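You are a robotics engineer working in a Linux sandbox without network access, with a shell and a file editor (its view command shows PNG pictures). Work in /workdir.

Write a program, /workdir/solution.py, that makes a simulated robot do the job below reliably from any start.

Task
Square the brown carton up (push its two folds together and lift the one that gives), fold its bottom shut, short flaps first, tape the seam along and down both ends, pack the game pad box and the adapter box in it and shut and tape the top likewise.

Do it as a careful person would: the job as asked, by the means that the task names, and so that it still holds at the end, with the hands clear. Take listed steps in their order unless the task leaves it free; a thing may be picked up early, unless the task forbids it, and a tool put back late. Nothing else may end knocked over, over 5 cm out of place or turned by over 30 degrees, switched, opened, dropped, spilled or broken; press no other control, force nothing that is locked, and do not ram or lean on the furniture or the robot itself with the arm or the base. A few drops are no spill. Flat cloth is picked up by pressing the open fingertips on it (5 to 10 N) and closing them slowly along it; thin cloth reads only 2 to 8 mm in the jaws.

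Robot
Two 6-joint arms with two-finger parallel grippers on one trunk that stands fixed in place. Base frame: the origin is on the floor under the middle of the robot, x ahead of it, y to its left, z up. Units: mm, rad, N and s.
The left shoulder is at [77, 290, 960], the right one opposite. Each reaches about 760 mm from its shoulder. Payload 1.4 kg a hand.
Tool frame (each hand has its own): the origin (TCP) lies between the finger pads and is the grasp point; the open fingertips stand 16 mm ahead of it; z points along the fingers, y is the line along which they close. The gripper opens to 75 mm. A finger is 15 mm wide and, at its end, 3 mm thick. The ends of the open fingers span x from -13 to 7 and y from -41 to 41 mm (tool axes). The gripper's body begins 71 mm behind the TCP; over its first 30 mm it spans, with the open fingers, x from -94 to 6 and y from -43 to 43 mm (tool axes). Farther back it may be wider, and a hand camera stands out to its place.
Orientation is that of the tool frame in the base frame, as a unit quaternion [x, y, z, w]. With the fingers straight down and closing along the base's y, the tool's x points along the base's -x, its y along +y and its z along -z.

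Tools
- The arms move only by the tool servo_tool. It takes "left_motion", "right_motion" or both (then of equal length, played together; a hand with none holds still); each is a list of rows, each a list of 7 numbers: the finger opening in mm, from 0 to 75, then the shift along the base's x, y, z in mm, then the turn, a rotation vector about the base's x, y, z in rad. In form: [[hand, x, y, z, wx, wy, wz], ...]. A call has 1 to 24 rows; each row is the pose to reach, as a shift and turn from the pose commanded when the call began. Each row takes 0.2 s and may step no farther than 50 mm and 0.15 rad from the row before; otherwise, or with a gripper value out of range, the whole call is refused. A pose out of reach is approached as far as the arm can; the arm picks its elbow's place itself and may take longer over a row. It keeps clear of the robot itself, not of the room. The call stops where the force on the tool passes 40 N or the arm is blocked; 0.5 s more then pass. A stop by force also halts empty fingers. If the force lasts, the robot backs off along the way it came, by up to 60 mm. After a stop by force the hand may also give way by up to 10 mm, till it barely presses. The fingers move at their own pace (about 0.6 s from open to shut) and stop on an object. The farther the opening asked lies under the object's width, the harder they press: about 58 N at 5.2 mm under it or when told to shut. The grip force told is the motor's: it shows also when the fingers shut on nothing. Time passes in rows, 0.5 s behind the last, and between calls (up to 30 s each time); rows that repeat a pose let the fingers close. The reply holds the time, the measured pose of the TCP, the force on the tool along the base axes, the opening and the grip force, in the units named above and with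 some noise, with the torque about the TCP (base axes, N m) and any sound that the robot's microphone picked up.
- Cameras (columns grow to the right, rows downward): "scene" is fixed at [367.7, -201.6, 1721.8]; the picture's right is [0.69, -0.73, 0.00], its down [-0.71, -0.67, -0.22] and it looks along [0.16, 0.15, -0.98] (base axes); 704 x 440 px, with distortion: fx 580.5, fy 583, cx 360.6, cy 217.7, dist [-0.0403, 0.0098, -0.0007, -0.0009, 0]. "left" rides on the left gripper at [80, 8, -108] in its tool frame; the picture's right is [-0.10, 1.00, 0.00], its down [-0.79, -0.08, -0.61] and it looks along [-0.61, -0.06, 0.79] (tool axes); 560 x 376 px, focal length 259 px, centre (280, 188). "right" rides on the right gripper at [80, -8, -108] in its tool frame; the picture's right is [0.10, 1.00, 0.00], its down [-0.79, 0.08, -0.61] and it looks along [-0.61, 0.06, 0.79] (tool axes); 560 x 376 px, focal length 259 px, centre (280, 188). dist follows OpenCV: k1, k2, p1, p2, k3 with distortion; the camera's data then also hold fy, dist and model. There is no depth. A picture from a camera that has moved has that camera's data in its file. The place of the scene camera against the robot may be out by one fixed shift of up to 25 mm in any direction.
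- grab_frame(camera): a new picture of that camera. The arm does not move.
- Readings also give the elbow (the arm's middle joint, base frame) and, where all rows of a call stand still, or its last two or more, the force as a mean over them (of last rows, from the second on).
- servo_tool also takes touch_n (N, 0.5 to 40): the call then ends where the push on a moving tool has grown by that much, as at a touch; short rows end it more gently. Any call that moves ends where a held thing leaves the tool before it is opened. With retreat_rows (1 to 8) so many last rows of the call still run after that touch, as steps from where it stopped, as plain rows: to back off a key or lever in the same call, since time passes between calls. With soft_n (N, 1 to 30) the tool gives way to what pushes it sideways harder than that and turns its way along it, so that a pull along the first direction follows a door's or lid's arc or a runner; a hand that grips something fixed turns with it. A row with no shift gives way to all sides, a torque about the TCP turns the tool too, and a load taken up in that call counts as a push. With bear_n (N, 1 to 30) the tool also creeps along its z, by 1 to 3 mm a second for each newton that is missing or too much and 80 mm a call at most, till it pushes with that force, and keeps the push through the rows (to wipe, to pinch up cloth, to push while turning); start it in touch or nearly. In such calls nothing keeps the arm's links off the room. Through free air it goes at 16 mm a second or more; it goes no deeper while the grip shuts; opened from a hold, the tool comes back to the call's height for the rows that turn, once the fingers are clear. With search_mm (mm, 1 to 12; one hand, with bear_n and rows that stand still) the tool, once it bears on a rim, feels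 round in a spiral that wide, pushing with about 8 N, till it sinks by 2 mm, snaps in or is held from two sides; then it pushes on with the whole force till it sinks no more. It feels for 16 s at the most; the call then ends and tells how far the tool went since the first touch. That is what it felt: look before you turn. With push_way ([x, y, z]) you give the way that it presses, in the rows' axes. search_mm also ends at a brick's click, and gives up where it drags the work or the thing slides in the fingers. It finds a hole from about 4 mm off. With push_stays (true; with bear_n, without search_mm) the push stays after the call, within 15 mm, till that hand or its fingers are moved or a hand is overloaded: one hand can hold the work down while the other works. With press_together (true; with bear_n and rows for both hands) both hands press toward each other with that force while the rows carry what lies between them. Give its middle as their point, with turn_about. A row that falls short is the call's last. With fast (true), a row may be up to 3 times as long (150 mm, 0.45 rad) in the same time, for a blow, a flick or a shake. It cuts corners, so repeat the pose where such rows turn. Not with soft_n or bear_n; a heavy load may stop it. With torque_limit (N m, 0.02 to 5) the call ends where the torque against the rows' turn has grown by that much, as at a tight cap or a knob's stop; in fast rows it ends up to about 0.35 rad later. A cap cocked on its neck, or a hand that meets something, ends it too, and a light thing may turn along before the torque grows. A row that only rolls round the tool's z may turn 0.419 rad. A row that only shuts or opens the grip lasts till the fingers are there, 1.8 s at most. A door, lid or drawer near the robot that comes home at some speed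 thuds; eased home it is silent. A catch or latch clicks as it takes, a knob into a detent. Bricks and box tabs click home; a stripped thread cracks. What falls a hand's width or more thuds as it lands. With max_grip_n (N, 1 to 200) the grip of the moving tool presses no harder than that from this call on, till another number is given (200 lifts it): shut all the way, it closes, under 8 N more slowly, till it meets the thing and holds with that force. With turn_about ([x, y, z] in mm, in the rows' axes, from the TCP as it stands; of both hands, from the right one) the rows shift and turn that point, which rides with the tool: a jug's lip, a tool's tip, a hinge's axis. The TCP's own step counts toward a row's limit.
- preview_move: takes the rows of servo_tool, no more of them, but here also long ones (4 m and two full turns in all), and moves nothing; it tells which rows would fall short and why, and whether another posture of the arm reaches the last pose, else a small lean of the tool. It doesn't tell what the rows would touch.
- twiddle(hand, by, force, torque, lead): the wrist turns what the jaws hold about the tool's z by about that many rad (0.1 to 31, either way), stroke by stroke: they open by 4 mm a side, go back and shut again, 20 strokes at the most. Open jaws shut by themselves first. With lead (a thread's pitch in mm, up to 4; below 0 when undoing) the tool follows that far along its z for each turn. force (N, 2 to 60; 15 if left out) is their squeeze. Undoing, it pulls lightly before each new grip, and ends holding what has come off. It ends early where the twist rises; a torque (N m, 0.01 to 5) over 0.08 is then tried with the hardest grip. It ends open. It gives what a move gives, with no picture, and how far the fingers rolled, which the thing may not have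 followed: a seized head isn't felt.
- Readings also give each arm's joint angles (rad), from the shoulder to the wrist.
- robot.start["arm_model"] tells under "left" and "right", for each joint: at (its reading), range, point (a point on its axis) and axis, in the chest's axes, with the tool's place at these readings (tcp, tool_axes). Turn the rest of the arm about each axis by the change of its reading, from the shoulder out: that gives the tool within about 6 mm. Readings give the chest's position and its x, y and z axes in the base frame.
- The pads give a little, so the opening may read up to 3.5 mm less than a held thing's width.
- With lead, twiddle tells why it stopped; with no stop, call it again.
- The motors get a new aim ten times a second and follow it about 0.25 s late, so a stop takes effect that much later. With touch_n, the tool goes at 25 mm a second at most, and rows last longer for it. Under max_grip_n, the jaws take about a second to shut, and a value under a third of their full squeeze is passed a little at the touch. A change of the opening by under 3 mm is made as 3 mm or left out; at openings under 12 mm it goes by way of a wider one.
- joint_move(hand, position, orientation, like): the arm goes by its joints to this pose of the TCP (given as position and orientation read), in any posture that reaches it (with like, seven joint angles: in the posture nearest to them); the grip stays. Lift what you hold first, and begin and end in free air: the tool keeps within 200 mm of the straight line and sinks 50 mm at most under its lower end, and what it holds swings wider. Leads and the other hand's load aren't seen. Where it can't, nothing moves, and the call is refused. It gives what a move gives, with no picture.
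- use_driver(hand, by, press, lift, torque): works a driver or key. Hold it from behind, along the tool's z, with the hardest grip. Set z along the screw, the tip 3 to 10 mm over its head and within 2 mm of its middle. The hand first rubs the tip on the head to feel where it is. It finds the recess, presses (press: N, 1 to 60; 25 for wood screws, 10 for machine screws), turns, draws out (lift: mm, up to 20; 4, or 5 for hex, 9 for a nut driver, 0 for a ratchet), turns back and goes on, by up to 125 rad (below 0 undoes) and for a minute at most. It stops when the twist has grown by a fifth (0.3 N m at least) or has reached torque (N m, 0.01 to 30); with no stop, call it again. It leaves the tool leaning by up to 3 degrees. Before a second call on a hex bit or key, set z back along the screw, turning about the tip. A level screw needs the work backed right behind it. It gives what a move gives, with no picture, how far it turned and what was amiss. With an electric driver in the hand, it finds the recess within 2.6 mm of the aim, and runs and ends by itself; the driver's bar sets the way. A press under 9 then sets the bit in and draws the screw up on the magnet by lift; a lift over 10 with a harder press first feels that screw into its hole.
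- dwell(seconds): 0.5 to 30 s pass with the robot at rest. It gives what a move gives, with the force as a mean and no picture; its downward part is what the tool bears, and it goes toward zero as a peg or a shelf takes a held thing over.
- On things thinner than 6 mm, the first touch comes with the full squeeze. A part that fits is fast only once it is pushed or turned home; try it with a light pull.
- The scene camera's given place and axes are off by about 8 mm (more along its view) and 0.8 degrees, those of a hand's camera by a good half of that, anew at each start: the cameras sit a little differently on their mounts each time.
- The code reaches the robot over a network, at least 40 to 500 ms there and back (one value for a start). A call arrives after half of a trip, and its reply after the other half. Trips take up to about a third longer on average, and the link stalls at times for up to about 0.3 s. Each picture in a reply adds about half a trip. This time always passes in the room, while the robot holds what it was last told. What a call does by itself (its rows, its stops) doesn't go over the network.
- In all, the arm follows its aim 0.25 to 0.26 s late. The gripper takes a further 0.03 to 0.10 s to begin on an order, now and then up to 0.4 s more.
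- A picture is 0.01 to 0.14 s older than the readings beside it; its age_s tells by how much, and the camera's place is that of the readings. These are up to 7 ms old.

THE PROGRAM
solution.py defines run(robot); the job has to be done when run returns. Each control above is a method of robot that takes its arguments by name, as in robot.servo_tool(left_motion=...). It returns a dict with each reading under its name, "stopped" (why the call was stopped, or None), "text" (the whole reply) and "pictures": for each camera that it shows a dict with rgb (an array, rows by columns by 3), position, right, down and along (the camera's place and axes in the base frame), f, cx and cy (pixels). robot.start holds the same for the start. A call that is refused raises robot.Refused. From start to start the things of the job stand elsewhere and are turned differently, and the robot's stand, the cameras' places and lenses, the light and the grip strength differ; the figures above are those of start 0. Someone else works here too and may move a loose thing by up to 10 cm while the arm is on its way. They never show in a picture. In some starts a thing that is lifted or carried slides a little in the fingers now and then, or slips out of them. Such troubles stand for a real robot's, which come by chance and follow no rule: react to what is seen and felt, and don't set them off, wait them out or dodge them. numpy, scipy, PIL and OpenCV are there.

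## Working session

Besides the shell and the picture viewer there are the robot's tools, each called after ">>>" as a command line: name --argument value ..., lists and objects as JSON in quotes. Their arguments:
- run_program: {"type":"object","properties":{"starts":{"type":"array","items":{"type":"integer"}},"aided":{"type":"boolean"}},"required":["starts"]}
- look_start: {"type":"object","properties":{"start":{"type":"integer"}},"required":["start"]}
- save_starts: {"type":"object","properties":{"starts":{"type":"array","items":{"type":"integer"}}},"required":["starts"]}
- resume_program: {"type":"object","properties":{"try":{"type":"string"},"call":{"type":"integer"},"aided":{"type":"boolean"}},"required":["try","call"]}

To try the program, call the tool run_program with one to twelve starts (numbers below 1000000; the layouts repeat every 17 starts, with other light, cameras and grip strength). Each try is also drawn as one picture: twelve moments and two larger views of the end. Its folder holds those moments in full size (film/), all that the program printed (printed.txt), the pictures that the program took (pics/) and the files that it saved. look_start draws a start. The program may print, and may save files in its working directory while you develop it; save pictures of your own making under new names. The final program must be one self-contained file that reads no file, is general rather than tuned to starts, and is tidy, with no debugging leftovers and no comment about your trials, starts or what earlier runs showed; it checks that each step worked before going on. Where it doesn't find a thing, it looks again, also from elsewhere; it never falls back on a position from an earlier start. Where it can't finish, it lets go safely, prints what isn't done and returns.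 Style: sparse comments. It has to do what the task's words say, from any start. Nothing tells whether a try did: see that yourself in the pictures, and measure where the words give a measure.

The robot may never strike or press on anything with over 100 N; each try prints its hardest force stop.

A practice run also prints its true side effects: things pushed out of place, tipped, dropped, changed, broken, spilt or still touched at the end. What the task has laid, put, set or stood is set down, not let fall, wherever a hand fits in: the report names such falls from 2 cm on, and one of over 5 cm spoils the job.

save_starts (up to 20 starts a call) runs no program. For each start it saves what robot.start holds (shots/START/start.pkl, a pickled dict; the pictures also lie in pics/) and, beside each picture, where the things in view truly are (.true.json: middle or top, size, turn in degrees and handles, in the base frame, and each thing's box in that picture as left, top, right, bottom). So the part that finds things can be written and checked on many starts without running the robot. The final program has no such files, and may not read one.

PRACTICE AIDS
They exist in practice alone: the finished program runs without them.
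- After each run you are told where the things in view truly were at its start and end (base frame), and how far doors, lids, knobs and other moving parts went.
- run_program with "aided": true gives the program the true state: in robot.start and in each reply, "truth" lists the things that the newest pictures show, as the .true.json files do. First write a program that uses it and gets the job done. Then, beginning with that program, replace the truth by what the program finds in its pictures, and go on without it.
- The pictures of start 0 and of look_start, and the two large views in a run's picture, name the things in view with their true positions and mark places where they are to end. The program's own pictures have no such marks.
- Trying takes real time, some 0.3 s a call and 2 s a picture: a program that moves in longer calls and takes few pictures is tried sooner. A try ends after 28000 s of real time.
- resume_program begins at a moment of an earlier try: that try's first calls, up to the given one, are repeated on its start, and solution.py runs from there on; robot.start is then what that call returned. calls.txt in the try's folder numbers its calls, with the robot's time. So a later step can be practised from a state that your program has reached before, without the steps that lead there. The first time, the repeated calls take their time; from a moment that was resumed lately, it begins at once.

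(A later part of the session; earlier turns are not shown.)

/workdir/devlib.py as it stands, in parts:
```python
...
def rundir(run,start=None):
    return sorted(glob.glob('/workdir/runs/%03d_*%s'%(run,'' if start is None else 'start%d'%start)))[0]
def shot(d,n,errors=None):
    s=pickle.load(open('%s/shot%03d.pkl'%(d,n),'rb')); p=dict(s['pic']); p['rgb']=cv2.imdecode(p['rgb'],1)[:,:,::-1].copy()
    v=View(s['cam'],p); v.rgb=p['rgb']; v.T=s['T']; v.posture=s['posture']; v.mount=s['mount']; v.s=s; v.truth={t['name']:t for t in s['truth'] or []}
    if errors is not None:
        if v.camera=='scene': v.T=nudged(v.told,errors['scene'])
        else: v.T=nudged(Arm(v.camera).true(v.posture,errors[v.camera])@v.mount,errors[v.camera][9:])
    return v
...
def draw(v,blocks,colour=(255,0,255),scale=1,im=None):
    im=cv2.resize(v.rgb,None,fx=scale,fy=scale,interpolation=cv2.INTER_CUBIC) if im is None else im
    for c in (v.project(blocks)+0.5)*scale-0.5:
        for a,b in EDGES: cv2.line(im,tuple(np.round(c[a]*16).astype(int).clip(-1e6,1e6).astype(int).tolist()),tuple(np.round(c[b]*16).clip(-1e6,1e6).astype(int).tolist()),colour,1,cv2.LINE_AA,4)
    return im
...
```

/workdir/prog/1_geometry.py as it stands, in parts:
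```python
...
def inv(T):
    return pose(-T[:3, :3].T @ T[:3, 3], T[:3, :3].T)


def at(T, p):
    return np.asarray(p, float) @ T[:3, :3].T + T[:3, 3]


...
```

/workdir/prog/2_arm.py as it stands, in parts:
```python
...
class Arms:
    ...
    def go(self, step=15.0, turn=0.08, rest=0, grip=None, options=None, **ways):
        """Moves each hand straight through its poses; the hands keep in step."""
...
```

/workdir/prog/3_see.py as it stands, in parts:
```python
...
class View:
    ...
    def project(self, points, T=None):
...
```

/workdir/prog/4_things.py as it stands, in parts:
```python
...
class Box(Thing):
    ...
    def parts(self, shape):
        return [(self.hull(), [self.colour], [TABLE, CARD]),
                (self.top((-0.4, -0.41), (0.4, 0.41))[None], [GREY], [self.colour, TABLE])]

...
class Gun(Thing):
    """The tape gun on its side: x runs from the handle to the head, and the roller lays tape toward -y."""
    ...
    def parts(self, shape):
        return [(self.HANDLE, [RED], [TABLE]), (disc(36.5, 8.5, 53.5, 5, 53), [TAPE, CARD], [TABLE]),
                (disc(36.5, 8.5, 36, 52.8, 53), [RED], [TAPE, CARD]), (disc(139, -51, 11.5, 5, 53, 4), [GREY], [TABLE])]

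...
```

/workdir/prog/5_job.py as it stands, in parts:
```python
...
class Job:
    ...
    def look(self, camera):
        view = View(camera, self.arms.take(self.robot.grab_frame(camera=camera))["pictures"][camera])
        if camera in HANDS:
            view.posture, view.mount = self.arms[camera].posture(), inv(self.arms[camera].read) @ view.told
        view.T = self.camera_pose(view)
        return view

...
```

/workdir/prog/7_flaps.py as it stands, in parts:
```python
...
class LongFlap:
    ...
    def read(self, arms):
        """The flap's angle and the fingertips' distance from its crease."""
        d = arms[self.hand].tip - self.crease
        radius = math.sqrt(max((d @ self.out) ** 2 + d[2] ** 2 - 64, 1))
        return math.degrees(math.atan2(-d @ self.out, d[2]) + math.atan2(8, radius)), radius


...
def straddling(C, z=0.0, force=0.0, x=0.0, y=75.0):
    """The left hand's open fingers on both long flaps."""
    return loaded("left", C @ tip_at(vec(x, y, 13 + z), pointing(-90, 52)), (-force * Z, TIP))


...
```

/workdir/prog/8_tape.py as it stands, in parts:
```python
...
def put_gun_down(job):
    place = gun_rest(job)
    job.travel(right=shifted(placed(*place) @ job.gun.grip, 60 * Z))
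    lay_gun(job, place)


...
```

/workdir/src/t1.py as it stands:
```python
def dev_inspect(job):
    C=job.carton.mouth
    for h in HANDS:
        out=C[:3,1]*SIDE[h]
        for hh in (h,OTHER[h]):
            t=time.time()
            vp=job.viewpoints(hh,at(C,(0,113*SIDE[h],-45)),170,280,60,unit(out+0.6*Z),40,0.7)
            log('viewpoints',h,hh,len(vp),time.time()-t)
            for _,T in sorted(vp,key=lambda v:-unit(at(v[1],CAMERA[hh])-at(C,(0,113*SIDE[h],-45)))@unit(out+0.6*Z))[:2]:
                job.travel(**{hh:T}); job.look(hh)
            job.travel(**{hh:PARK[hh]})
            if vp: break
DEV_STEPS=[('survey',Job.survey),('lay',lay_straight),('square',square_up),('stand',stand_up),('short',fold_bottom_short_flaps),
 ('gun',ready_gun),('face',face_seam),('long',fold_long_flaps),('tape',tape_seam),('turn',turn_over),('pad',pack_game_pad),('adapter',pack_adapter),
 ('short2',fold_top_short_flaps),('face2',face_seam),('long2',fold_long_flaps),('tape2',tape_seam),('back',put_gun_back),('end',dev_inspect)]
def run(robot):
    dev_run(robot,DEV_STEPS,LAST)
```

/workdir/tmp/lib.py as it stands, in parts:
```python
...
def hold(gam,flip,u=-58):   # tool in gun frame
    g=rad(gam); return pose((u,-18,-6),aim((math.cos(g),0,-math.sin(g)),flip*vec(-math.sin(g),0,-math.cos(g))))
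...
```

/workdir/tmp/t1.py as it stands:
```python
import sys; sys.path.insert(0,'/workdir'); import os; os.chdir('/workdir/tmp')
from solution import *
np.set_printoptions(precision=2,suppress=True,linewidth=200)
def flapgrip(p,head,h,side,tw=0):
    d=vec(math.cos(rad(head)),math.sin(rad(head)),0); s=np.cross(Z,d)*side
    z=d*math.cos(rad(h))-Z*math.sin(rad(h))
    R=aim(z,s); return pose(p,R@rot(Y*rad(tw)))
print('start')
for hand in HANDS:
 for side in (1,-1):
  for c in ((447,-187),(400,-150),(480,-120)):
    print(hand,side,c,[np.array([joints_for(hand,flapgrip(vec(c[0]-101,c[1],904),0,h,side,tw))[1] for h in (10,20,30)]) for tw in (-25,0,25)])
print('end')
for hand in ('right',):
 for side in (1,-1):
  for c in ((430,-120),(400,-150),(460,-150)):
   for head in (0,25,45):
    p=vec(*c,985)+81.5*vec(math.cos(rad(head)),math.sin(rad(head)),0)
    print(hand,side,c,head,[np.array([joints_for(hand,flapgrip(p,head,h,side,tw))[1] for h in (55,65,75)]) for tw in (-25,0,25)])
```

>>> resume_program --try "058_start35" --call 465 --aided true

```text
start 35: the program ran to its end; ended at 993 s after 11 calls; force stops 0; side effects: carton back top is still touched; picture: runs/059_start35/film.png
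truly, at the start (base frame, mm): brown carton middle [480.0, -84.0, 742.0], turned -104.0 degrees; game pad box middle [502.0, 101.0, 760.0], turned -109.0 degrees; brown carton inside top [436.0, -74.0, 823.0], turned -104.0 degrees; adapter box middle [533.0, 203.0, 765.0], turned -94.0 degrees; brown carton back bottom flap middle [353.0, -218.0, 751.0], turned to 0.0 degrees (shut 90.0, open 0.0); brown carton back wall middle [442.0, -240.0, 751.0], turned to 178.0 degrees (shut 90.0, open 0.0); brown carton front bottom flap middle [391.0, -63.0, 742.0], turned to 0.0 degrees (shut 90.0, open 0.0); brown carton left bottom flap middle [402.0, -34.0, 748.0], turned to 0.0 degrees (shut 90.0, open 0.0); brown carton left wall middle [487.0, -55.0, 748.0], turned to 2.0 degrees (shut 90.0, open 0.0); brown carton back top flap middle [530.0, -261.0, 751.0], turned to 0.0 degrees (shut 90.0, open 0.0); brown carton front top flap middle [569.0, -106.0, 742.0], turned to 0.0 degrees (shut 90.0, open 0.0); brown carton left top flap middle [572.0, -76.0, 748.0], turned to 0.0 degrees (shut 90.0, open 0.0); red tape gun middle [502.0, -482.0, 769.0], turned 15.0 degrees
truly, at the end (base frame, mm): brown carton middle [367.0, -60.0, 856.0], turned -90.0 degrees; game pad box middle [478.0, -168.0, 760.0], turned -51.0 degrees; adapter box middle [437.0, -99.0, 765.0], turned -5.0 degrees; brown carton right top flap middle [249.0, -169.0, 874.0], turned to 9.1 degrees (shut 90.0, open 0.0); brown carton left top flap middle [249.0, 47.0, 874.0], turned to 1.4 degrees (shut 90.0, open 0.0); brown carton right wall middle [303.0, -175.0, 805.0], turned to 87.6 degrees (shut 90.0, open 0.0); brown carton left wall middle [303.0, 48.0, 805.0], turned to 87.6 degrees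 (shut 90.0, open 0.0); brown carton front top flap middle [310.0, -60.0, 927.0], turned to 1.3 degrees (shut 90.0, open 0.0); brown carton back top flap middle [183.0, -67.0, 827.0], turned to 1.9 degrees (shut 90.0, open 0.0); brown carton left bottom flap middle [334.0, 8.0, 769.0], turned to 89.4 degrees (shut 90.0, open 0.0); brown carton back wall middle [239.0, -67.0, 755.0], turned to 92.4 degrees (shut 90.0, open 0.0); red tape gun middle [519.0, -480.0, 769.0], turned 14.0 degrees; brown carton front bottom flap middle [385.0, -60.0, 778.0], turned to 58.6 degrees (shut 90.0, open 0.0)
truly, parts that move: brown carton back bottom flap turns from 90 (shut) to 0 (open) degrees: 0 at the start, 0 to 90.4 on the way, 41.2 at the end; brown carton back wall turns from 90 (shut) to 0 (open) degrees: 178 at the start, 87.7 to 178 on the way, 92.4 at the end; brown carton front bottom flap turns from 90 (shut) to 0 (open) degrees: 0 at the start, 0 to 90.3 on the way, 58.6 at the end; brown carton left bottom flap turns from 90 (shut) to 0 (open) degrees: 0 at the start, 0 to 91.9 on the way, 89.4 at the end; brown carton left wall turns from 90 (shut) to 0 (open) degrees: 2 at the start, 2 to 92.3 on the way, 87.6 at the end; brown carton back top flap turns from 90 (shut) to 0 (open) degrees: 0 at the start, 0 to 5.1 on the way, 1.9 at the end; brown carton front top flap turns from 90 (shut) to 0 (open) degrees: 0 at the start, 0 to 1.4 on the way, 1.3 at the end; brown carton left top flap turns from 90 (shut) to 0 (open) degrees: 0 at the start, 0 to 3.4 on the way, 1.4 at the end
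```

View /workdir/runs/059_start35/film.png

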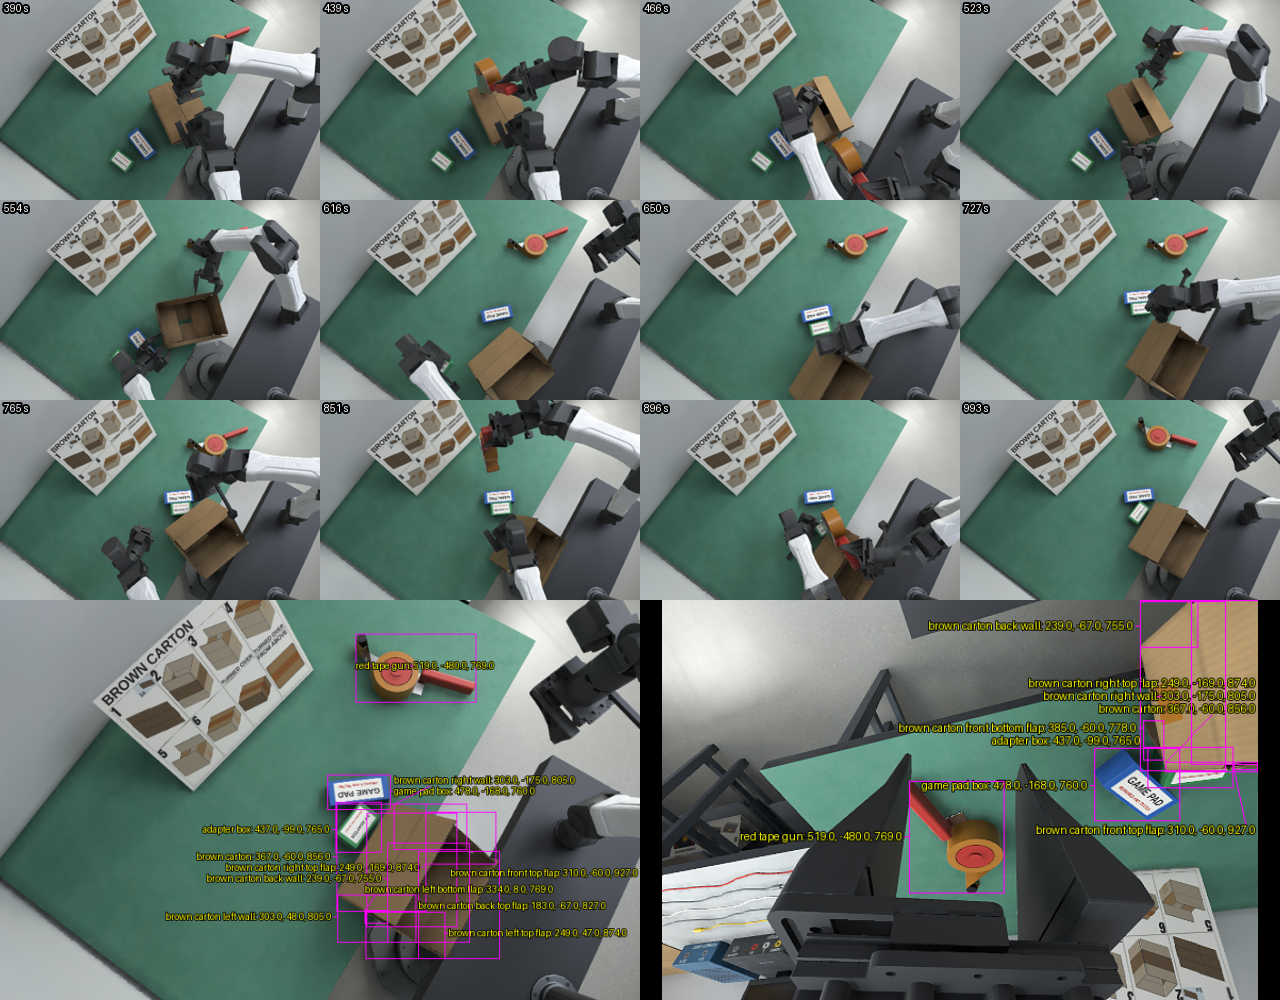

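```bash
cd /workdir; ./lg 59 35 | head -20; wc -l runs/05[6-9]_start35/calls.txt; diff <(cut -c1-60 runs/058_start35/calls.txt) <(cut -c1-60 runs/059_start35/calls.txt) | head -20; sed -n 204,212p runs/058_start35/calls.txt | cut -c1-150
```

```text
#### 059_start35
resumed 058_start35/ckpt_end.pkl 2.9
== end call 465 t 976
viewpoints left left 60 0.2
viewpoints right right 6 0.32
== end call 476 t 993
  264 runs/056_start35/calls.txt
  240 runs/057_start35/calls.txt
  465 runs/058_start35/calls.txt
  476 runs/059_start35/calls.txt
 1445 total
219,228c219,228
< 219 417.1 s servo_tool
< 220 417.3 s grab_frame
< 221 417.6 s grab_frame
< 222 420.2 s servo_tool
< 223 424.6 s servo_tool
< 224 427.4 s servo_tool
< 225 431.1 s servo_tool
< 226 434.4 s servo_tool
< 227 439.3 s servo_tool
< 228 439.5 s grab_frame
---
> 219 417.2 s servo_tool
> 220 417.4 s grab_frame
> 221 417.7 s grab_frame
> 222 420.4 s servo_tool
> 223 424.7 s servo_tool
> 224 427.6 s servo_tool
> 225 431.2 s servo_tool
> 226 434.5 s servo_tool
204 387.3 s servo_tool
205 390.3 s servo_tool
206 391.5 s dwell
207 397.1 s servo_tool
208 397.9 s servo_tool
209 398.1 s grab_frame
210 398.5 s grab_frame
211 400.2 s servo_tool
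212 401.2 s servo_tool
```

```bash
cd /workdir; ls runs/059_start35/film runs/059_start35/pics | head -40; ./p <<E
a=shot(rundir(58),4).rgb; b=cv2.imread(glob.glob(rundir(59)+'/film/*439s.png')[0])[:,:,::-1]
print(a.shape,b.shape)
b=cv2.resize(b,a.shape[1::-1])
f=lambda im:cv2.resize(im[90:350,260:520],(650,650),interpolation=cv2.INTER_CUBIC)
cv2.imwrite('tmp/a.png',np.hstack([f(a),f(b)])[:,:,::-1])
E
N=20 ./L 58 35 tape; sed -n 219,245p runs/059_start35/calls.txt | tr '\n' ' '
```

```text
runs/059_start35/film:
00_390s.png
01_439s.png
02_466s.png
03_523s.png
04_554s.png
05_616s.png
06_650s.png
07_727s.png
08_765s.png
09_851s.png
10_896s.png
11_993s.png

runs/059_start35/pics:
526_left.json
526_left.png
528_left.json
528_left.png
531_right.json
531_right.png
533_right.json
533_right.png
(440, 704, 3) (400, 640, 3)
== tape call 206 t 392
  #0 bB=90.3 fB=90.3 fT=3.1 lB=91.9 lW=87.7 rB=92.3 rW=87.7 [389, -159, 871] y-32.0 t90
  #2 bB=90.3 fB=90.3 fT=3.1 lB=91.9 lW=87.7 rB=92.3 rW=87.7
ready roller [   2.3 -190.    59.6] lean 19.52 F [-0.5  0.   0.4] L [-7.7 79.2 16.6] []
wall roller [  -4.3 -129.2  -47.2] lean 14.68 F [ 0.6  7.2 -1. ] L [-7.3 80.3 16.5] ['rip']
up roller [  -2.7 -122.   -11.6] lean 15.97 F [0.4 5.7 0.4] L [-6.3 86.2 17.2] ['rip']
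edge roller [   5.6 -110.5   14.6] lean 19.35 F [-0.6  0.1  0.7] L [-6.7 79.7 17. ] ['rip']
over roller [   1.4 -100.4   12.2] lean 23.28 F [-0.3 -0.2 -2.2] L [-6.6 79.6 16.8] []
top roller [ -1.  -85.5  18.1] lean 26.99 F [-0.5  1.2 -8.3] L [-6.6 79.5 16.8] ['rip', 'rip']
  #4 bB=90.3 bT=2 fB=90.3 fT=2.5 lB=91.9 lW=87.6 rB=92.3 rW=87.6
t95 roller [-7.4 80.6 17.1] lean 39.78 F [-0.4  0.8 -8.6] L [155.2  44.7  63.8] ['rip', 'rip', 'rip', 'rip']
pin roller [-7.5 81.  16.9] lean 39.66 F [-0.2  0.7 -8.7] L [ 10.7 -48.6  17.8] []
  #5 bB=90.4 bT=2.3 fB=90.3 fT=2.2 lB=91.9 lW=87.6 rB=92.3 rW=87.6 [390, -158, 871] y-32.0 t90
edge roller [ -1.3 125.  -13.6] lean 58.89 F [-0.2 -2.  -0.3] L [ 10.5 -48.8  17.8] ['rip']
on roller [ -0.9 126.  -15.3] lean 58.92 F [-0.3 -6.5 -0.7] L [  4.8 -38.1  17.5] ['rip']
w55 roller [ -0.2 127.2 -55.8] lean 59.07 F [ 0.4 -7.3 -1.3] L [  4.8 -38.1  17.5] ['rip']
cut48 roller [ -2.4 125.2 -60.5] lean 47.63 F [-1.2 -4.   0.1] L [  4.6 -38.   17.6] []
cut40 roller [ -2.1 125.2 -59.7] lean 40.09 F [-1.1 -4.1  0. ] L [  4.6 -38.   17.6] ['snap']
away roller [  3.  161.2 -46.1] lean 29.77 F [-1.8  0.7  1.6] L [  7.2 -45.3  14.8] []
  #6 bB=90.4 fT=2 lB=91.9 lW=87.6 rW=87.6 [390, -158, 871] y-32.0 t90
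219 417.2 s servo_tool 220 417.4 s grab_frame 221 417.7 s grab_frame 222 420.4 s servo_tool 223 424.7 s servo_tool 224 427.6 s servo_tool 225 431.2 s servo_tool 226 434.5 s servo_tool 227 439.4 s servo_tool 228 439.6 s grab_frame 229 444.0 s servo_tool 230 446.1 s servo_tool 231 451.6 s servo_tool 232 452.6 s servo_tool 233 455.7 s servo_tool 234 460.4 s servo_tool 235 460.6 s grab_frame 236 466.3 s servo_tool 237 467.1 s servo_tool 238 468.8 s servo_tool 239 471.3 s servo_tool 240 473.4 s servo_tool 241 475.0 s servo_tool 242 477.7 s servo_tool 243 482.2 s servo_tool 244 487.7 s servo_tool 245 490.2 s servo_tool 
```

View /workdir/tmp/a.png

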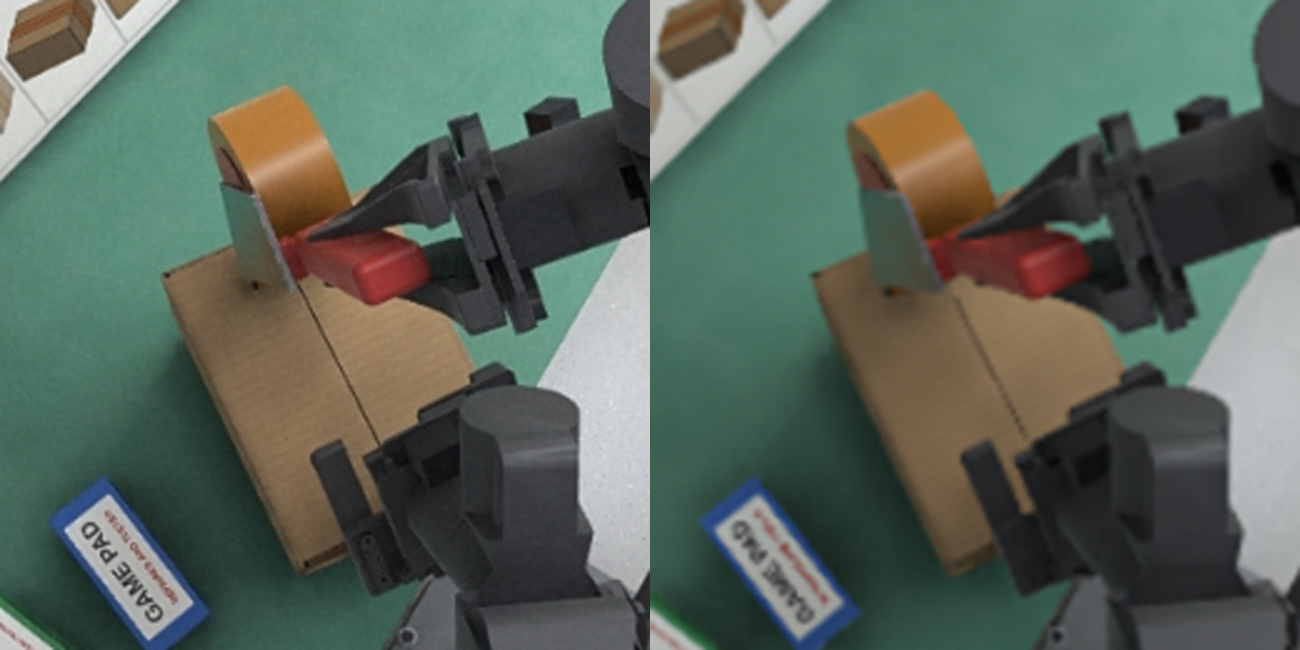

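```bash
cd /workdir
./p <<E
d=rundir(58,35)
ims=[]
for n in (3,40):
    v=shot(d,n); st=v.s['state']; G=v.s['now']['right']@inv(st['gun']['grip'])
    g=Gun('g',(0,0,0))
    im=None
    for b,_,_ in g.parts(None)[:3]: im=draw(v,at(G,b),(0,255,0),1.2,im)
    ims.append(im)
    print(v.s['w'],st['right']['errors'][9:])
top=np.hstack(ims)
ims=[]
for n in (2,39):
    v=shot(d,n); st=v.s['state']; G=v.s['now']['right']@inv(st['gun']['grip'])
    im=None
    for b,_,_ in g.parts(None): im=draw(v,at(G,b),(0,255,0),3,im)
    c=((v.project(G[:3,3][None])[0])*3).astype(int)
    ims.append(im[max(c[1]-225,0):max(c[1]-225,0)+450,c[0]-336:c[0]+336])
cv2.imwrite('tmp/a.png',np.vstack([top,np.hstack(ims)])[:,:,::-1])
E
```

```text
{'left': 74.8, 'right': 21.8} [-4.61095277e+00  5.49674796e+00  3.71202625e+00 -4.68410763e-04
  9.35513496e-03  1.08862955e-02]
{'left': 74.8, 'right': 21.8} [-4.61095277e+00  5.49674796e+00  3.71202625e+00 -4.68410763e-04
  9.35513496e-03  1.08862955e-02]
```

View /workdir/tmp/a.png

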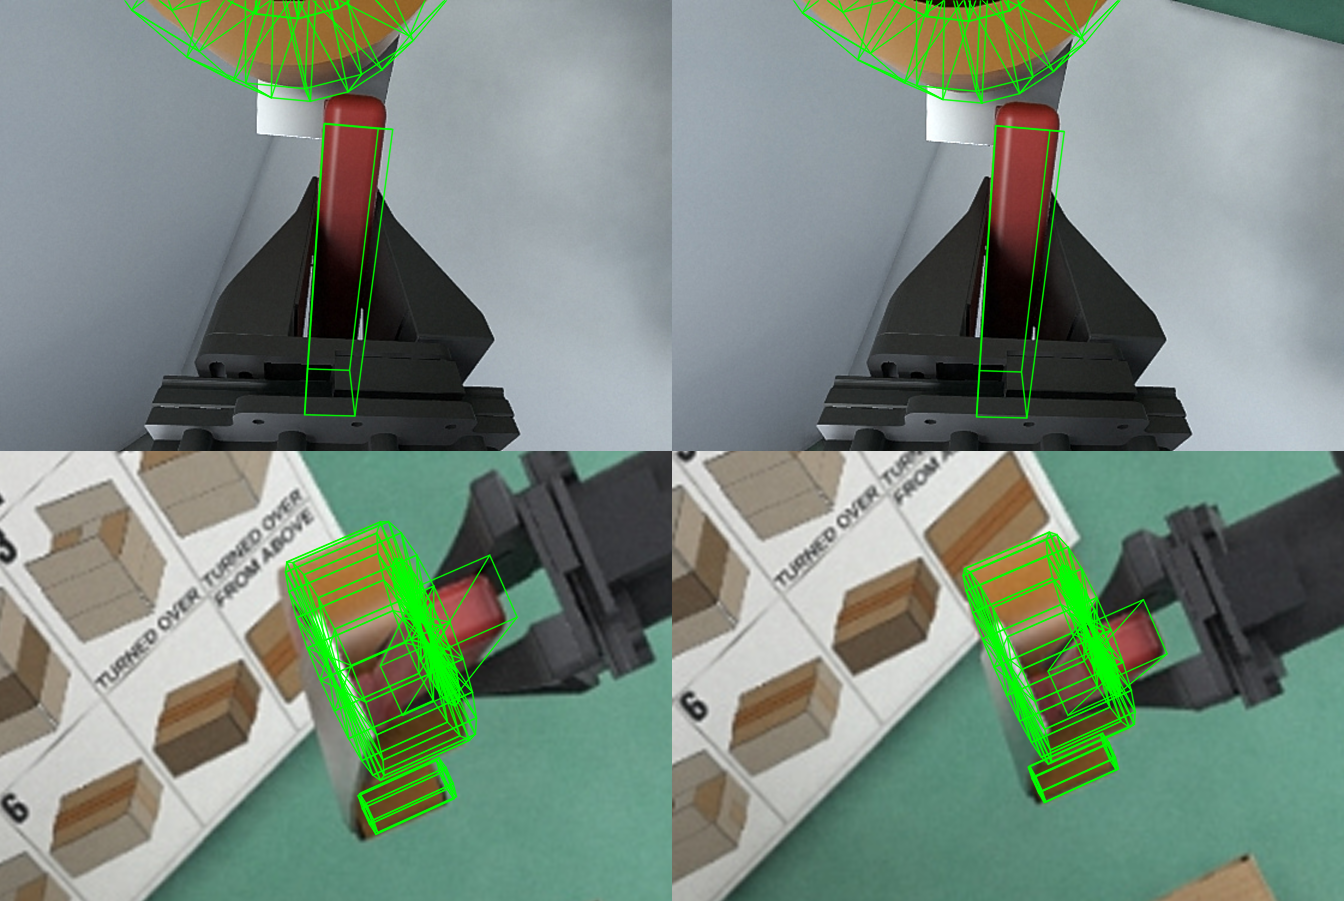

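```bash
cd /workdir; ./ed <<'E'
sub('8',"    if job.gun_home is None:","    job.look('right'); job.look('scene')\n    if job.gun_home is None:",
 "job.look('scene')\n    arms.go(left=[straddling(C), ","job.look('scene'); job.look('right')\n    arms.go(left=[straddling(C), ",
 "    put_gun_down(job)\n","    job.look('scene'); job.look('right')\n    put_gun_down(job)\n")
E
python3 - <<'E'
s=open('/workdir/src/t1.py').read()
s=s.replace("('turn',turn_over)","('insp',dev_inspect),('turn',turn_over)").replace("('back',put_gun_back),('end',dev_inspect)","('insp2',dev_inspect),('back',put_gun_back)").replace("[:2]:","[:1]:")
open('/workdir/src/t1.py','w').write(s)
E
./mk back
```

```text
(no output)
```

>>> run_program --starts '[51,53,54,55,56,58]' --aided true

```text
start 51: the program ran to its end; ended at 651 s after 307 calls; force stops 0; side effects: pad box is still touched; picture: runs/060_start51/film.png
truly, at the start (base frame, mm): brown carton middle [490.0, -85.0, 742.0], turned -90.0 degrees; game pad box middle [500.0, 125.0, 760.0], turned -90.0 degrees; brown carton inside top [445.0, -85.0, 823.0], turned -90.0 degrees; adapter box middle [500.0, 220.0, 765.0], turned -90.0 degrees; brown carton front bottom flap middle [399.0, -85.0, 742.0], turned to 0.0 degrees (shut 90.0, open 0.0); brown carton left bottom flap middle [403.0, -55.0, 748.0], turned to 0.0 degrees (shut 90.0, open 0.0); brown carton back bottom flap middle [399.0, -245.0, 751.0], turned to 0.0 degrees (shut 90.0, open 0.0); brown carton left wall middle [490.0, -55.0, 748.0], turned to 2.0 degrees (shut 90.0, open 0.0); brown carton back wall middle [490.0, -245.0, 751.0], turned to 178.0 degrees (shut 90.0, open 0.0); brown carton left top flap middle [577.0, -55.0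, 748.0], turned to 0.0 degrees (shut 90.0, open 0.0); brown carton front top flap middle [581.0, -85.0, 742.0], turned to 0.0 degrees (shut 90.0, open 0.0); brown carton back top flap middle [581.0, -245.0, 751.0], turned to 0.0 degrees (shut 90.0, open 0.0)
truly, at the end (base frame, mm): brown carton middle [437.0, -137.0, 792.0], turned -135.0 degrees; game pad box middle [252.0, 290.0, 994.0], turned -90.0 degrees; brown carton inside top [379.0, -79.0, 748.0], turned -135.0 degrees; adapter box middle [500.0, 220.0, 765.0], turned -90.0 degrees; brown carton right top flap middle [298.0, -160.0, 880.0], turned to -0.0 degrees (shut 90.0, open 0.0); brown carton right wall middle [297.0, -160.0, 792.0], turned to 87.6 degrees (shut 90.0, open 0.0); brown carton back top flap middle [318.0, -26.0, 884.0], turned to 1.1 degrees (shut 90.0, open 0.0); red tape gun middle [428.0, -511.0, 769.0], turned 50.0 degrees; brown carton front top flap middle [436.0, -136.0, 884.0], turned to 1.4 degrees (shut 90.0, open 0.0); brown carton back wall middle [317.0, -25.0, 792.0], turned to 92.4 degrees (shut 90.0, open 0.0); brown carton left top flap middle [456.0, -3.0, 880.0], turned to 0.8 degrees (shut 90.0, open 0.0); brown carton right bottom flap middle [325.0, -130.0, 746.0], turned to 90.4 degrees (shut 90.0, open 0.0); brown carton left wall middle [456.0, -2.0, 792.0], turned to 87.6 degrees (shut 90.0, open 0.0)
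truly, parts that move: brown carton front bottom flap turns from 90 (shut) to 0 (open) degrees: 0 at the start, -2.5 to 90.4 on the way, 90.2 at the end; brown carton left bottom flap turns from 90 (shut) to 0 (open) degrees: 0 at the start, -0.1 to 151.9 on the way, 90.1 at the end; brown carton back bottom flap turns from 90 (shut) to 0 (open) degrees: 0 at the start, -6.5 to 90.4 on the way, 90.3 at the end; brown carton left wall turns from 90 (shut) to 0 (open) degrees: 2 at the start, 2 to 135 on the way, 87.6 at the end; brown carton back wall turns from 90 (shut) to 0 (open) degrees: 178 at the start, 45 to 178 on the way, 92.4 at the end; brown carton left top flap turns from 90 (shut) to 0 (open) degrees: 0 at the start, 0 to 2.4 on the way, 0.8 at the end; brown carton front top flap turns from 90 (shut) to 0 (open) degrees: 0 at the start, -0.5 to 2.9 on the way, 1.4 at the end; brown carton back top flap turns from 90 (shut) to 0 (open) degrees: 0 at the start, -0.4 to 7.8 on the way, 1.1 at the end

start 53: the program ran to its end; ended at 966 s after 458 calls; force stops 0; side effects: carton front top is still touched; tape gun is still touched; picture: runs/060_start53/film.png
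truly, at the start (base frame, mm): brown carton middle [281.0, -117.0, 742.0], turned -57.0 degrees; game pad box middle [389.0, 94.0, 760.0], turned -101.0 degrees; brown carton inside top [243.0, -141.0, 823.0], turned -57.0 degrees; adapter box middle [331.0, 220.0, 765.0], turned -74.0 degrees; brown carton left top flap middle [338.0, -44.0, 748.0], turned to 0.0 degrees (shut 90.0, open 0.0); brown carton front top flap middle [357.0, -67.0, 742.0], turned to 0.0 degrees (shut 90.0, open 0.0); brown carton left wall middle [264.0, -92.0, 748.0], turned to 2.0 degrees (shut 90.0, open 0.0); brown carton front bottom flap middle [204.0, -166.0, 742.0], turned to 0.0 degrees (shut 90.0, open 0.0); brown carton left bottom flap middle [191.0, -139.0, 748.0], turned to 0.0 degrees (shut 90.0, open 0.0); brown carton back bottom flap middle [291.0, -301.0, 751.0], turned to 0.0 degrees (shut 90.0, open 0.0); brown carton back wall middle [367.0, -251.0, 751.0], turned to 178.0 degrees (shut 90.0, open 0.0); brown carton back top flap middle [444.0, -202.0, 751.0], turned to 0.0 degrees (shut 90.0, open 0.0); red tape gun middle [332.0, -498.0, 769.0], turned 5.0 degrees
truly, at the end (base frame, mm): brown carton middle [470.0, -22.0, 792.0], turned -31.0 degrees; brown carton front top flap middle [450.0, -57.0, 843.0], turned to 90.3 degrees (shut 90.0, open 0.0); brown carton right top flap middle [492.0, -131.0, 839.0], turned to 90.6 degrees (shut 90.0, open 0.0); brown carton back top flap middle [414.0, -131.0, 843.0], turned to 90.3 degrees (shut 90.0, open 0.0); red tape gun middle [231.0, 23.0, 944.0], turned -29.0 degrees; brown carton left top flap middle [371.0, -56.0, 839.0], turned to 90.0 degrees (shut 90.0, open 0.0); brown carton right wall middle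 [528.0, -151.0, 792.0], turned to 87.6 degrees (shut 90.0, open 0.0); brown carton back wall middle [393.0, -166.0, 792.0], turned to 92.4 degrees (shut 90.0, open 0.0); brown carton left wall middle [335.0, -37.0, 792.0], turned to 87.6 degrees (shut 90.0, open 0.0); leaflet middle [708.0, -180.0, 873.0], turned -73.0 degrees
truly, parts that move: brown carton left top flap turns from 90 (shut) to 0 (open) degrees: 0 at the start, 0 to 107.8 on the way, 90 at the end; brown carton front top flap turns from 90 (shut) to 0 (open) degrees: 0 at the start, 0 to 90.3 on the way, 90.3 at the end; brown carton left wall turns from 90 (shut) to 0 (open) degrees: 2 at the start, 2 to 135 on the way, 87.6 at the end; brown carton front bottom flap turns from 90 (shut) to 0 (open) degrees: 0 at the start, -3.4 to 90.4 on the way, 90 at the end; brown carton left bottom flap turns from 90 (shut) to 0 (open) degrees: 0 at the start, -0.1 to 152.5 on the way, 89.7 at the end; brown carton back bottom flap turns from 90 (shut) to 0 (open) degrees: 0 at the start, -5.5 to 90.4 on the way, 90 at the end; brown carton back wall turns from 90 (shut) to 0 (open) degrees: 178 at the start, 45 to 178 on the way, 92.4 at the end; brown carton back top flap turns from 90 (shut) to 0 (open) degrees: 0 at the start, -5.7 to 90.3 on the way, 90.3 at the end

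start 54: the program ran to its end; ended at 986 s after 491 calls; force stops 0; side effects: none; picture: runs/060_start54/film.png
truly, at the start (base frame, mm): brown carton middle [425.0, -120.0, 742.0], turned -74.0 degrees; game pad box middle [461.0, 101.0, 760.0], turned -97.0 degrees; brown carton inside top [383.0, -132.0, 823.0], turned -74.0 degrees; adapter box middle [456.0, 256.0, 765.0], turned -78.0 degrees; brown carton left bottom flap middle [333.0, -114.0, 748.0], turned to 0.0 degrees (shut 90.0, open 0.0); brown carton front bottom flap middle [338.0, -144.0, 742.0], turned to 0.0 degrees (shut 90.0, open 0.0); brown carton left wall middle [417.0, -91.0, 748.0], turned to 2.0 degrees (shut 90.0, open 0.0); brown carton left top flap middle [502.0, -67.0, 748.0], turned to 0.0 degrees (shut 90.0, open 0.0); brown carton front top flap middle [513.0, -95.0, 742.0], turned to 0.0 degrees (shut 90.0, open 0.0); brown carton back bottom flap middle [381.0, -298.0, 751.0], turned to 0.0 degrees (shut 90.0, open 0.0); brown carton back wall middle [468.0, -274.0, 751.0], turned to 178.0 degrees (shut 90.0, open 0.0); brown carton back top flap middle [556.0, -249.0, 751.0], turned to 0.0 degrees (shut 90.0, open 0.0)
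truly, at the end (base frame, mm): brown carton middle [488.0, -6.0, 792.0], turned -31.0 degrees; red tape gun middle [441.0, -489.0, 769.0], turned 9.0 degrees; brown carton left wall middle [353.0, -19.0, 792.0], turned to 87.6 degrees (shut 90.0, open 0.0); brown carton back wall middle [408.0, -149.0, 792.0], turned to 92.4 degrees (shut 90.0, open 0.0); brown carton left top flap middle [388.0, -39.0, 839.0], turned to 90.0 degrees (shut 90.0, open 0.0); brown carton back top flap middle [430.0, -114.0, 843.0], turned to 90.3 degrees (shut 90.0, open 0.0); brown carton front top flap middle [467.0, -40.0, 843.0], turned to 90.3 degrees (shut 90.0, open 0.0); brown carton left bottom flap middle [388.0, -39.0, 745.0], turned to 89.7 degrees (shut 90.0, open 0.0)
truly, parts that move: brown carton left bottom flap turns from 90 (shut) to 0 (open) degrees: 0 at the start, -0.1 to 152.3 on the way, 89.7 at the end; brown carton front bottom flap turns from 90 (shut) to 0 (open) degrees: 0 at the start, -2.7 to 90.4 on the way, 90 at the end; brown carton left wall turns from 90 (shut) to 0 (open) degrees: 2 at the start, 2 to 135 on the way, 87.6 at the end; brown carton left top flap turns from 90 (shut) to 0 (open) degrees: 0 at the start, 0 to 108.2 on the way, 90 at the end; brown carton front top flap turns from 90 (shut) to 0 (open) degrees: 0 at the start, -0.2 to 90.3 on the way, 90.3 at the end; brown carton back bottom flap turns from 90 (shut) to 0 (open) degrees: 0 at the start, -5.8 to 90.4 on the way, 90 at the end; brown carton back wall turns from 90 (shut) to 0 (open) degrees: 178 at the start, 45 to 178 on the way, 92.4 at the end; brown carton back top flap turns from 90 (shut) to 0 (open) degrees: 0 at the start, -5 to 90.3 on the way, 90.3 at the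 end

start 55: the program ran to its end; ended at 924 s after 466 calls; force stops 0; side effects: none; picture: runs/060_start55/film.png
truly, at the start (base frame, mm): game pad box middle [502.0, 145.0, 760.0], turned -100.0 degrees; brown carton inside top [501.0, -59.0, 823.0], turned -125.0 degrees; adapter box middle [480.0, 257.0, 765.0], turned -70.0 degrees; brown carton back bottom flap middle [371.0, -163.0, 751.0], turned to 0.0 degrees (shut 90.0, open 0.0); brown carton right bottom flap middle [356.0, -190.0, 745.0], turned to -0.0 degrees (shut 90.0, open 0.0); brown carton back wall middle [445.0, -216.0, 751.0], turned to 178.0 degrees (shut 90.0, open 0.0); brown carton back top flap middle [520.0, -268.0, 751.0], turned to 0.0 degrees (shut 90.0, open 0.0); brown carton front bottom flap middle [463.0, -32.0, 742.0], turned to 0.0 degrees (shut 90.0, open 0.0); brown carton left bottom flap middle [483.0, -10.0, 748.0], turned to 0.0 degrees (shut 90.0, open 0.0); brown carton left wall middle [555.0, -60.0, 748.0], turned to 2.0 degrees (shut 90.0, open 0.0); brown carton front top flap middle [612.0, -138.0, 742.0], turned to 0.0 degrees (shut 90.0, open 0.0); brown carton left top flap middle [626.0, -111.0, 748.0], turned to 0.0 degrees (shut 90.0, open 0.0); red tape gun middle [501.0, -538.0, 769.0], turned 14.0 degrees
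truly, at the end (base frame, mm): brown carton middle [487.0, -8.0, 792.0], turned -30.0 degrees; brown carton back wall middle [411.0, -152.0, 792.0], turned to 92.4 degrees (shut 90.0, open 0.0); brown carton left wall middle [352.0, -24.0, 792.0], turned to 87.6 degrees (shut 90.0, open 0.0); brown carton back top flap middle [431.0, -117.0, 843.0], turned to 90.2 degrees (shut 90.0, open 0.0); brown carton left top flap middle [388.0, -43.0, 839.0], turned to 90.0 degrees (shut 90.0, open 0.0); red tape gun middle [501.0, -539.0, 769.0], turned 14.0 degrees; brown carton front top flap middle [467.0, -43.0, 843.0], turned to 90.3 degrees (shut 90.0, open 0.0)
truly, parts that move: brown carton back bottom flap turns from 90 (shut) to 0 (open) degrees: 0 at the start, -6.1 to 90.4 on the way, 90 at the end; brown carton right bottom flap turns from 90 (shut) to 0 (open) degrees: -0 at the start, -0 to 152.6 on the way, 89.7 at the end; brown carton back wall turns from 90 (shut) to 0 (open) degrees: 178 at the start, 45 to 178 on the way, 92.4 at the end; brown carton back top flap turns from 90 (shut) to 0 (open) degrees: 0 at the start, -4.1 to 90.3 on the way, 90.2 at the end; brown carton front bottom flap turns from 90 (shut) to 0 (open) degrees: 0 at the start, -2.5 to 90.3 on the way, 90 at the end; brown carton left bottom flap turns from 90 (shut) to 0 (open) degrees: 0 at the start, -0.1 to 152.1 on the way, 89.7 at the end; brown carton left wall turns from 90 (shut) to 0 (open) degrees: 2 at the start, 2 to 135 on the way, 87.6 at the end; brown carton front top flap turns from 90 (shut) to 0 (open) degrees: 0 at the start, 0 to 90.3 on the way, 90.3 at the end

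start 56: the program ran to its end; ended at 212 s after 141 calls; force stops 0; side effects: none; picture: runs/060_start56/film.png
truly, at the start (base frame, mm): brown carton middle [394.0, -104.0, 742.0], turned -111.0 degrees; game pad box middle [360.0, 179.0, 760.0], turned -94.0 degrees; brown carton inside top [353.0, -88.0, 823.0], turned -111.0 degrees; adapter box middle [364.0, 284.0, 765.0], turned -97.0 degrees; brown carton front bottom flap middle [309.0, -71.0, 742.0], turned to 0.0 degrees (shut 90.0, open 0.0); brown carton back bottom flap middle [251.0, -220.0, 751.0], turned to 0.0 degrees (shut 90.0, open 0.0); brown carton left bottom flap middle [324.0, -44.0, 748.0], turned to 0.0 degrees (shut 90.0, open 0.0); brown carton back wall middle [336.0, -253.0, 751.0], turned to 178.0 degrees (shut 90.0, open 0.0); brown carton left wall middle [405.0, -76.0, 748.0], turned to 2.0 degrees (shut 90.0, open 0.0); brown carton right wall middle [325.0, -281.0, 745.0], turned to 2.0 degrees (shut 90.0, open 0.0); brown carton front top flap middle [479.0, -138.0, 742.0], turned to 0.0 degrees (shut 90.0, open 0.0); brown carton back top flap middle [421.0, -286.0, 751.0], turned to 0.0 degrees (shut 90.0, open 0.0); brown carton left top flap middle [486.0, -108.0, 748.0], turned to 0.0 degrees (shut 90.0, open 0.0); brown carton right top flap middle [406.0, -313.0, 745.0], turned to -0.0 degrees (shut 90.0, open 0.0); red tape gun middle [388.0, -487.0, 769.0], turned 17.0 degrees
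truly, at the end (base frame, mm): brown carton middle [394.0, -104.0, 742.0], turned -111.0 degrees; game pad box middle [360.0, 179.0, 760.0], turned -94.0 degrees; brown carton inside top [353.0, -88.0, 823.0], turned -111.0 degrees; adapter box middle [364.0, 284.0, 765.0], turned -97.0 degrees; brown carton right bottom flap middle [243.0, -249.0, 745.0], turned to -0.0 degrees (shut 90.0, open 0.0); brown carton right wall middle [325.0, -281.0, 745.0], turned to 2.0 degrees (shut 90.0, open 0.0); brown carton back bottom flap middle [251.0, -220.0, 751.0], turned to 0.0 degrees (shut 90.0, open 0.0); brown carton back wall middle [336.0, -253.0, 751.0], turned to 178.0 degrees (shut 90.0, open 0.0); red tape gun middle [388.0, -487.0, 769.0], turned 17.0 degrees; brown carton right top flap middle [406.0, -313.0, 745.0], turned to -0.0 degrees (shut 90.0, open 0.0); brown carton back top flap middle [421.0, -286.0, 751.0], turned to 0.0 degrees (shut 90.0, open 0.0); brown carton left bottom flap middle [324.0, -44.0, 748.0], turned to 0.0 degrees (shut 90.0, open 0.0); brown carton front bottom flap middle [309.0, -71.0, 742.0], turned to 0.0 degrees (shut 90.0, open 0.0)
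truly, parts that move: brown carton front bottom flap turns from 90 (shut) to 0 (open) degrees: 0 at the start, 0 to 0 on the way, 0 at the end; brown carton back bottom flap turns from 90 (shut) to 0 (open) degrees: 0 at the start, 0 to 0 on the way, 0 at the end; brown carton left bottom flap turns from 90 (shut) to 0 (open) degrees: 0 at the start, 0 to 0 on the way, 0 at the end; brown carton back wall turns from 90 (shut) to 0 (open) degrees: 178 at the start, 178 to 178 on the way, 178 at the end; brown carton left wall turns from 90 (shut) to 0 (open) degrees: 2 at the start, 2 to 2 on the way, 2 at the end; brown carton right wall turns from 90 (shut) to 0 (open) degrees: 2 at the start, 2 to 2 on the way, 2 at the end; brown carton front top flap turns from 90 (shut) to 0 (open) degrees: 0 at the start, 0 to 0 on the way, 0 at the end; brown carton back top flap turns from 90 (shut) to 0 (open) degrees: 0 at the start, 0 to 0 on the way, 0 at the end

start 58: the program ran to its end; ended at 517 s after 236 calls; force stops 0; side effects: carton back bottom is still touched; tape gun is still touched; picture: runs/060_start58/film.png
truly, at the start (base frame, mm): brown carton middle [472.0, -162.0, 742.0], turned -74.0 degrees; game pad box middle [472.0, 99.0, 760.0], turned -86.0 degrees; brown carton inside top [429.0, -174.0, 823.0], turned -74.0 degrees; adapter box middle [536.0, 241.0, 765.0], turned -113.0 degrees; brown carton left bottom flap middle [380.0, -157.0, 748.0], turned to 0.0 degrees (shut 90.0, open 0.0); brown carton front bottom flap middle [384.0, -187.0, 742.0], turned to 0.0 degrees (shut 90.0, open 0.0); brown carton left wall middle [464.0, -133.0, 748.0], turned to 2.0 degrees (shut 90.0, open 0.0); brown carton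 back bottom flap middle [427.0, -341.0, 751.0], turned to 0.0 degrees (shut 90.0, open 0.0); brown carton back wall middle [515.0, -316.0, 751.0], turned to 178.0 degrees (shut 90.0, open 0.0); brown carton left top flap middle [548.0, -110.0, 748.0], turned to 0.0 degrees (shut 90.0, open 0.0); brown carton front top flap middle [560.0, -138.0, 742.0], turned to 0.0 degrees (shut 90.0, open 0.0); brown carton back top flap middle [603.0, -292.0, 751.0], turned to 0.0 degrees (shut 90.0, open 0.0); red tape gun middle [481.0, -517.0, 769.0], turned 10.0 degrees
truly, at the end (base frame, mm): game pad box middle [472.0, 99.0, 760.0], turned -86.0 degrees; brown carton inside top [439.0, -93.0, 916.0], turned -31.0 degrees; adapter box middle [536.0, 241.0, 765.0], turned -113.0 degrees; brown carton right bottom flap middle [504.0, -131.0, 917.0], turned to 92.2 degrees (shut 90.0, open 0.0); brown carton back bottom flap middle [466.0, -62.0, 922.0], turned to 90.3 degrees (shut 90.0, open 0.0); brown carton front bottom flap middle [418.0, -129.0, 922.0], turned to 90.3 degrees (shut 90.0, open 0.0); red tape gun middle [319.0, -29.0, 1075.0], turned -34.0 degrees; brown carton back wall middle [487.0, -27.0, 871.0], turned to 92.4 degrees (shut 90.0, open 0.0); brown carton right wall middle [538.0, -153.0, 871.0], turned to 87.6 degrees (shut 90.0, open 0.0); brown carton left bottom flap middle [380.0, -60.0, 917.0], turned to 92.2 degrees (shut 90.0, open 0.0); brown carton left wall middle [346.0, -37.0, 871.0], turned to 87.6 degrees (shut 90.0, open 0.0); brown carton left top flap middle [347.0, -37.0, 784.0], turned to 0.8 degrees (shut 90.0, open 0.0); leaflet middle [867.0, -129.0, 873.0], turned -100.0 degrees
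truly, parts that move: brown carton left bottom flap turns from 90 (shut) to 0 (open) degrees: 0 at the start, -0.1 to 152.3 on the way, 92.2 at the end; brown carton front bottom flap turns from 90 (shut) to 0 (open) degrees: 0 at the start, -2.7 to 90.4 on the way, 90.3 at the end; brown carton left wall turns from 90 (shut) to 0 (open) degrees: 2 at the start, 2 to 135 on the way, 87.6 at the end; brown carton back bottom flap turns from 90 (shut) to 0 (open) degrees: 0 at the start, -5.7 to 90.4 on the way, 90.3 at the end; brown carton back wall turns from 90 (shut) to 0 (open) degrees: 178 at the start, 45 to 178 on the way, 92.4 at the end; brown carton left top flap turns from 90 (shut) to 0 (open) degrees: 0 at the start, 0 to 2.5 on the way, 0.8 at the end; brown carton front top flap turns from 90 (shut) to 0 (open) degrees: 0 at the start, 0 to 3.1 on the way, 2.1 at the end; brown carton back top flap turns from 90 (shut) to 0 (open) degrees: 0 at the start, -1 to 6.4 on the way, 1.9 at the end
```

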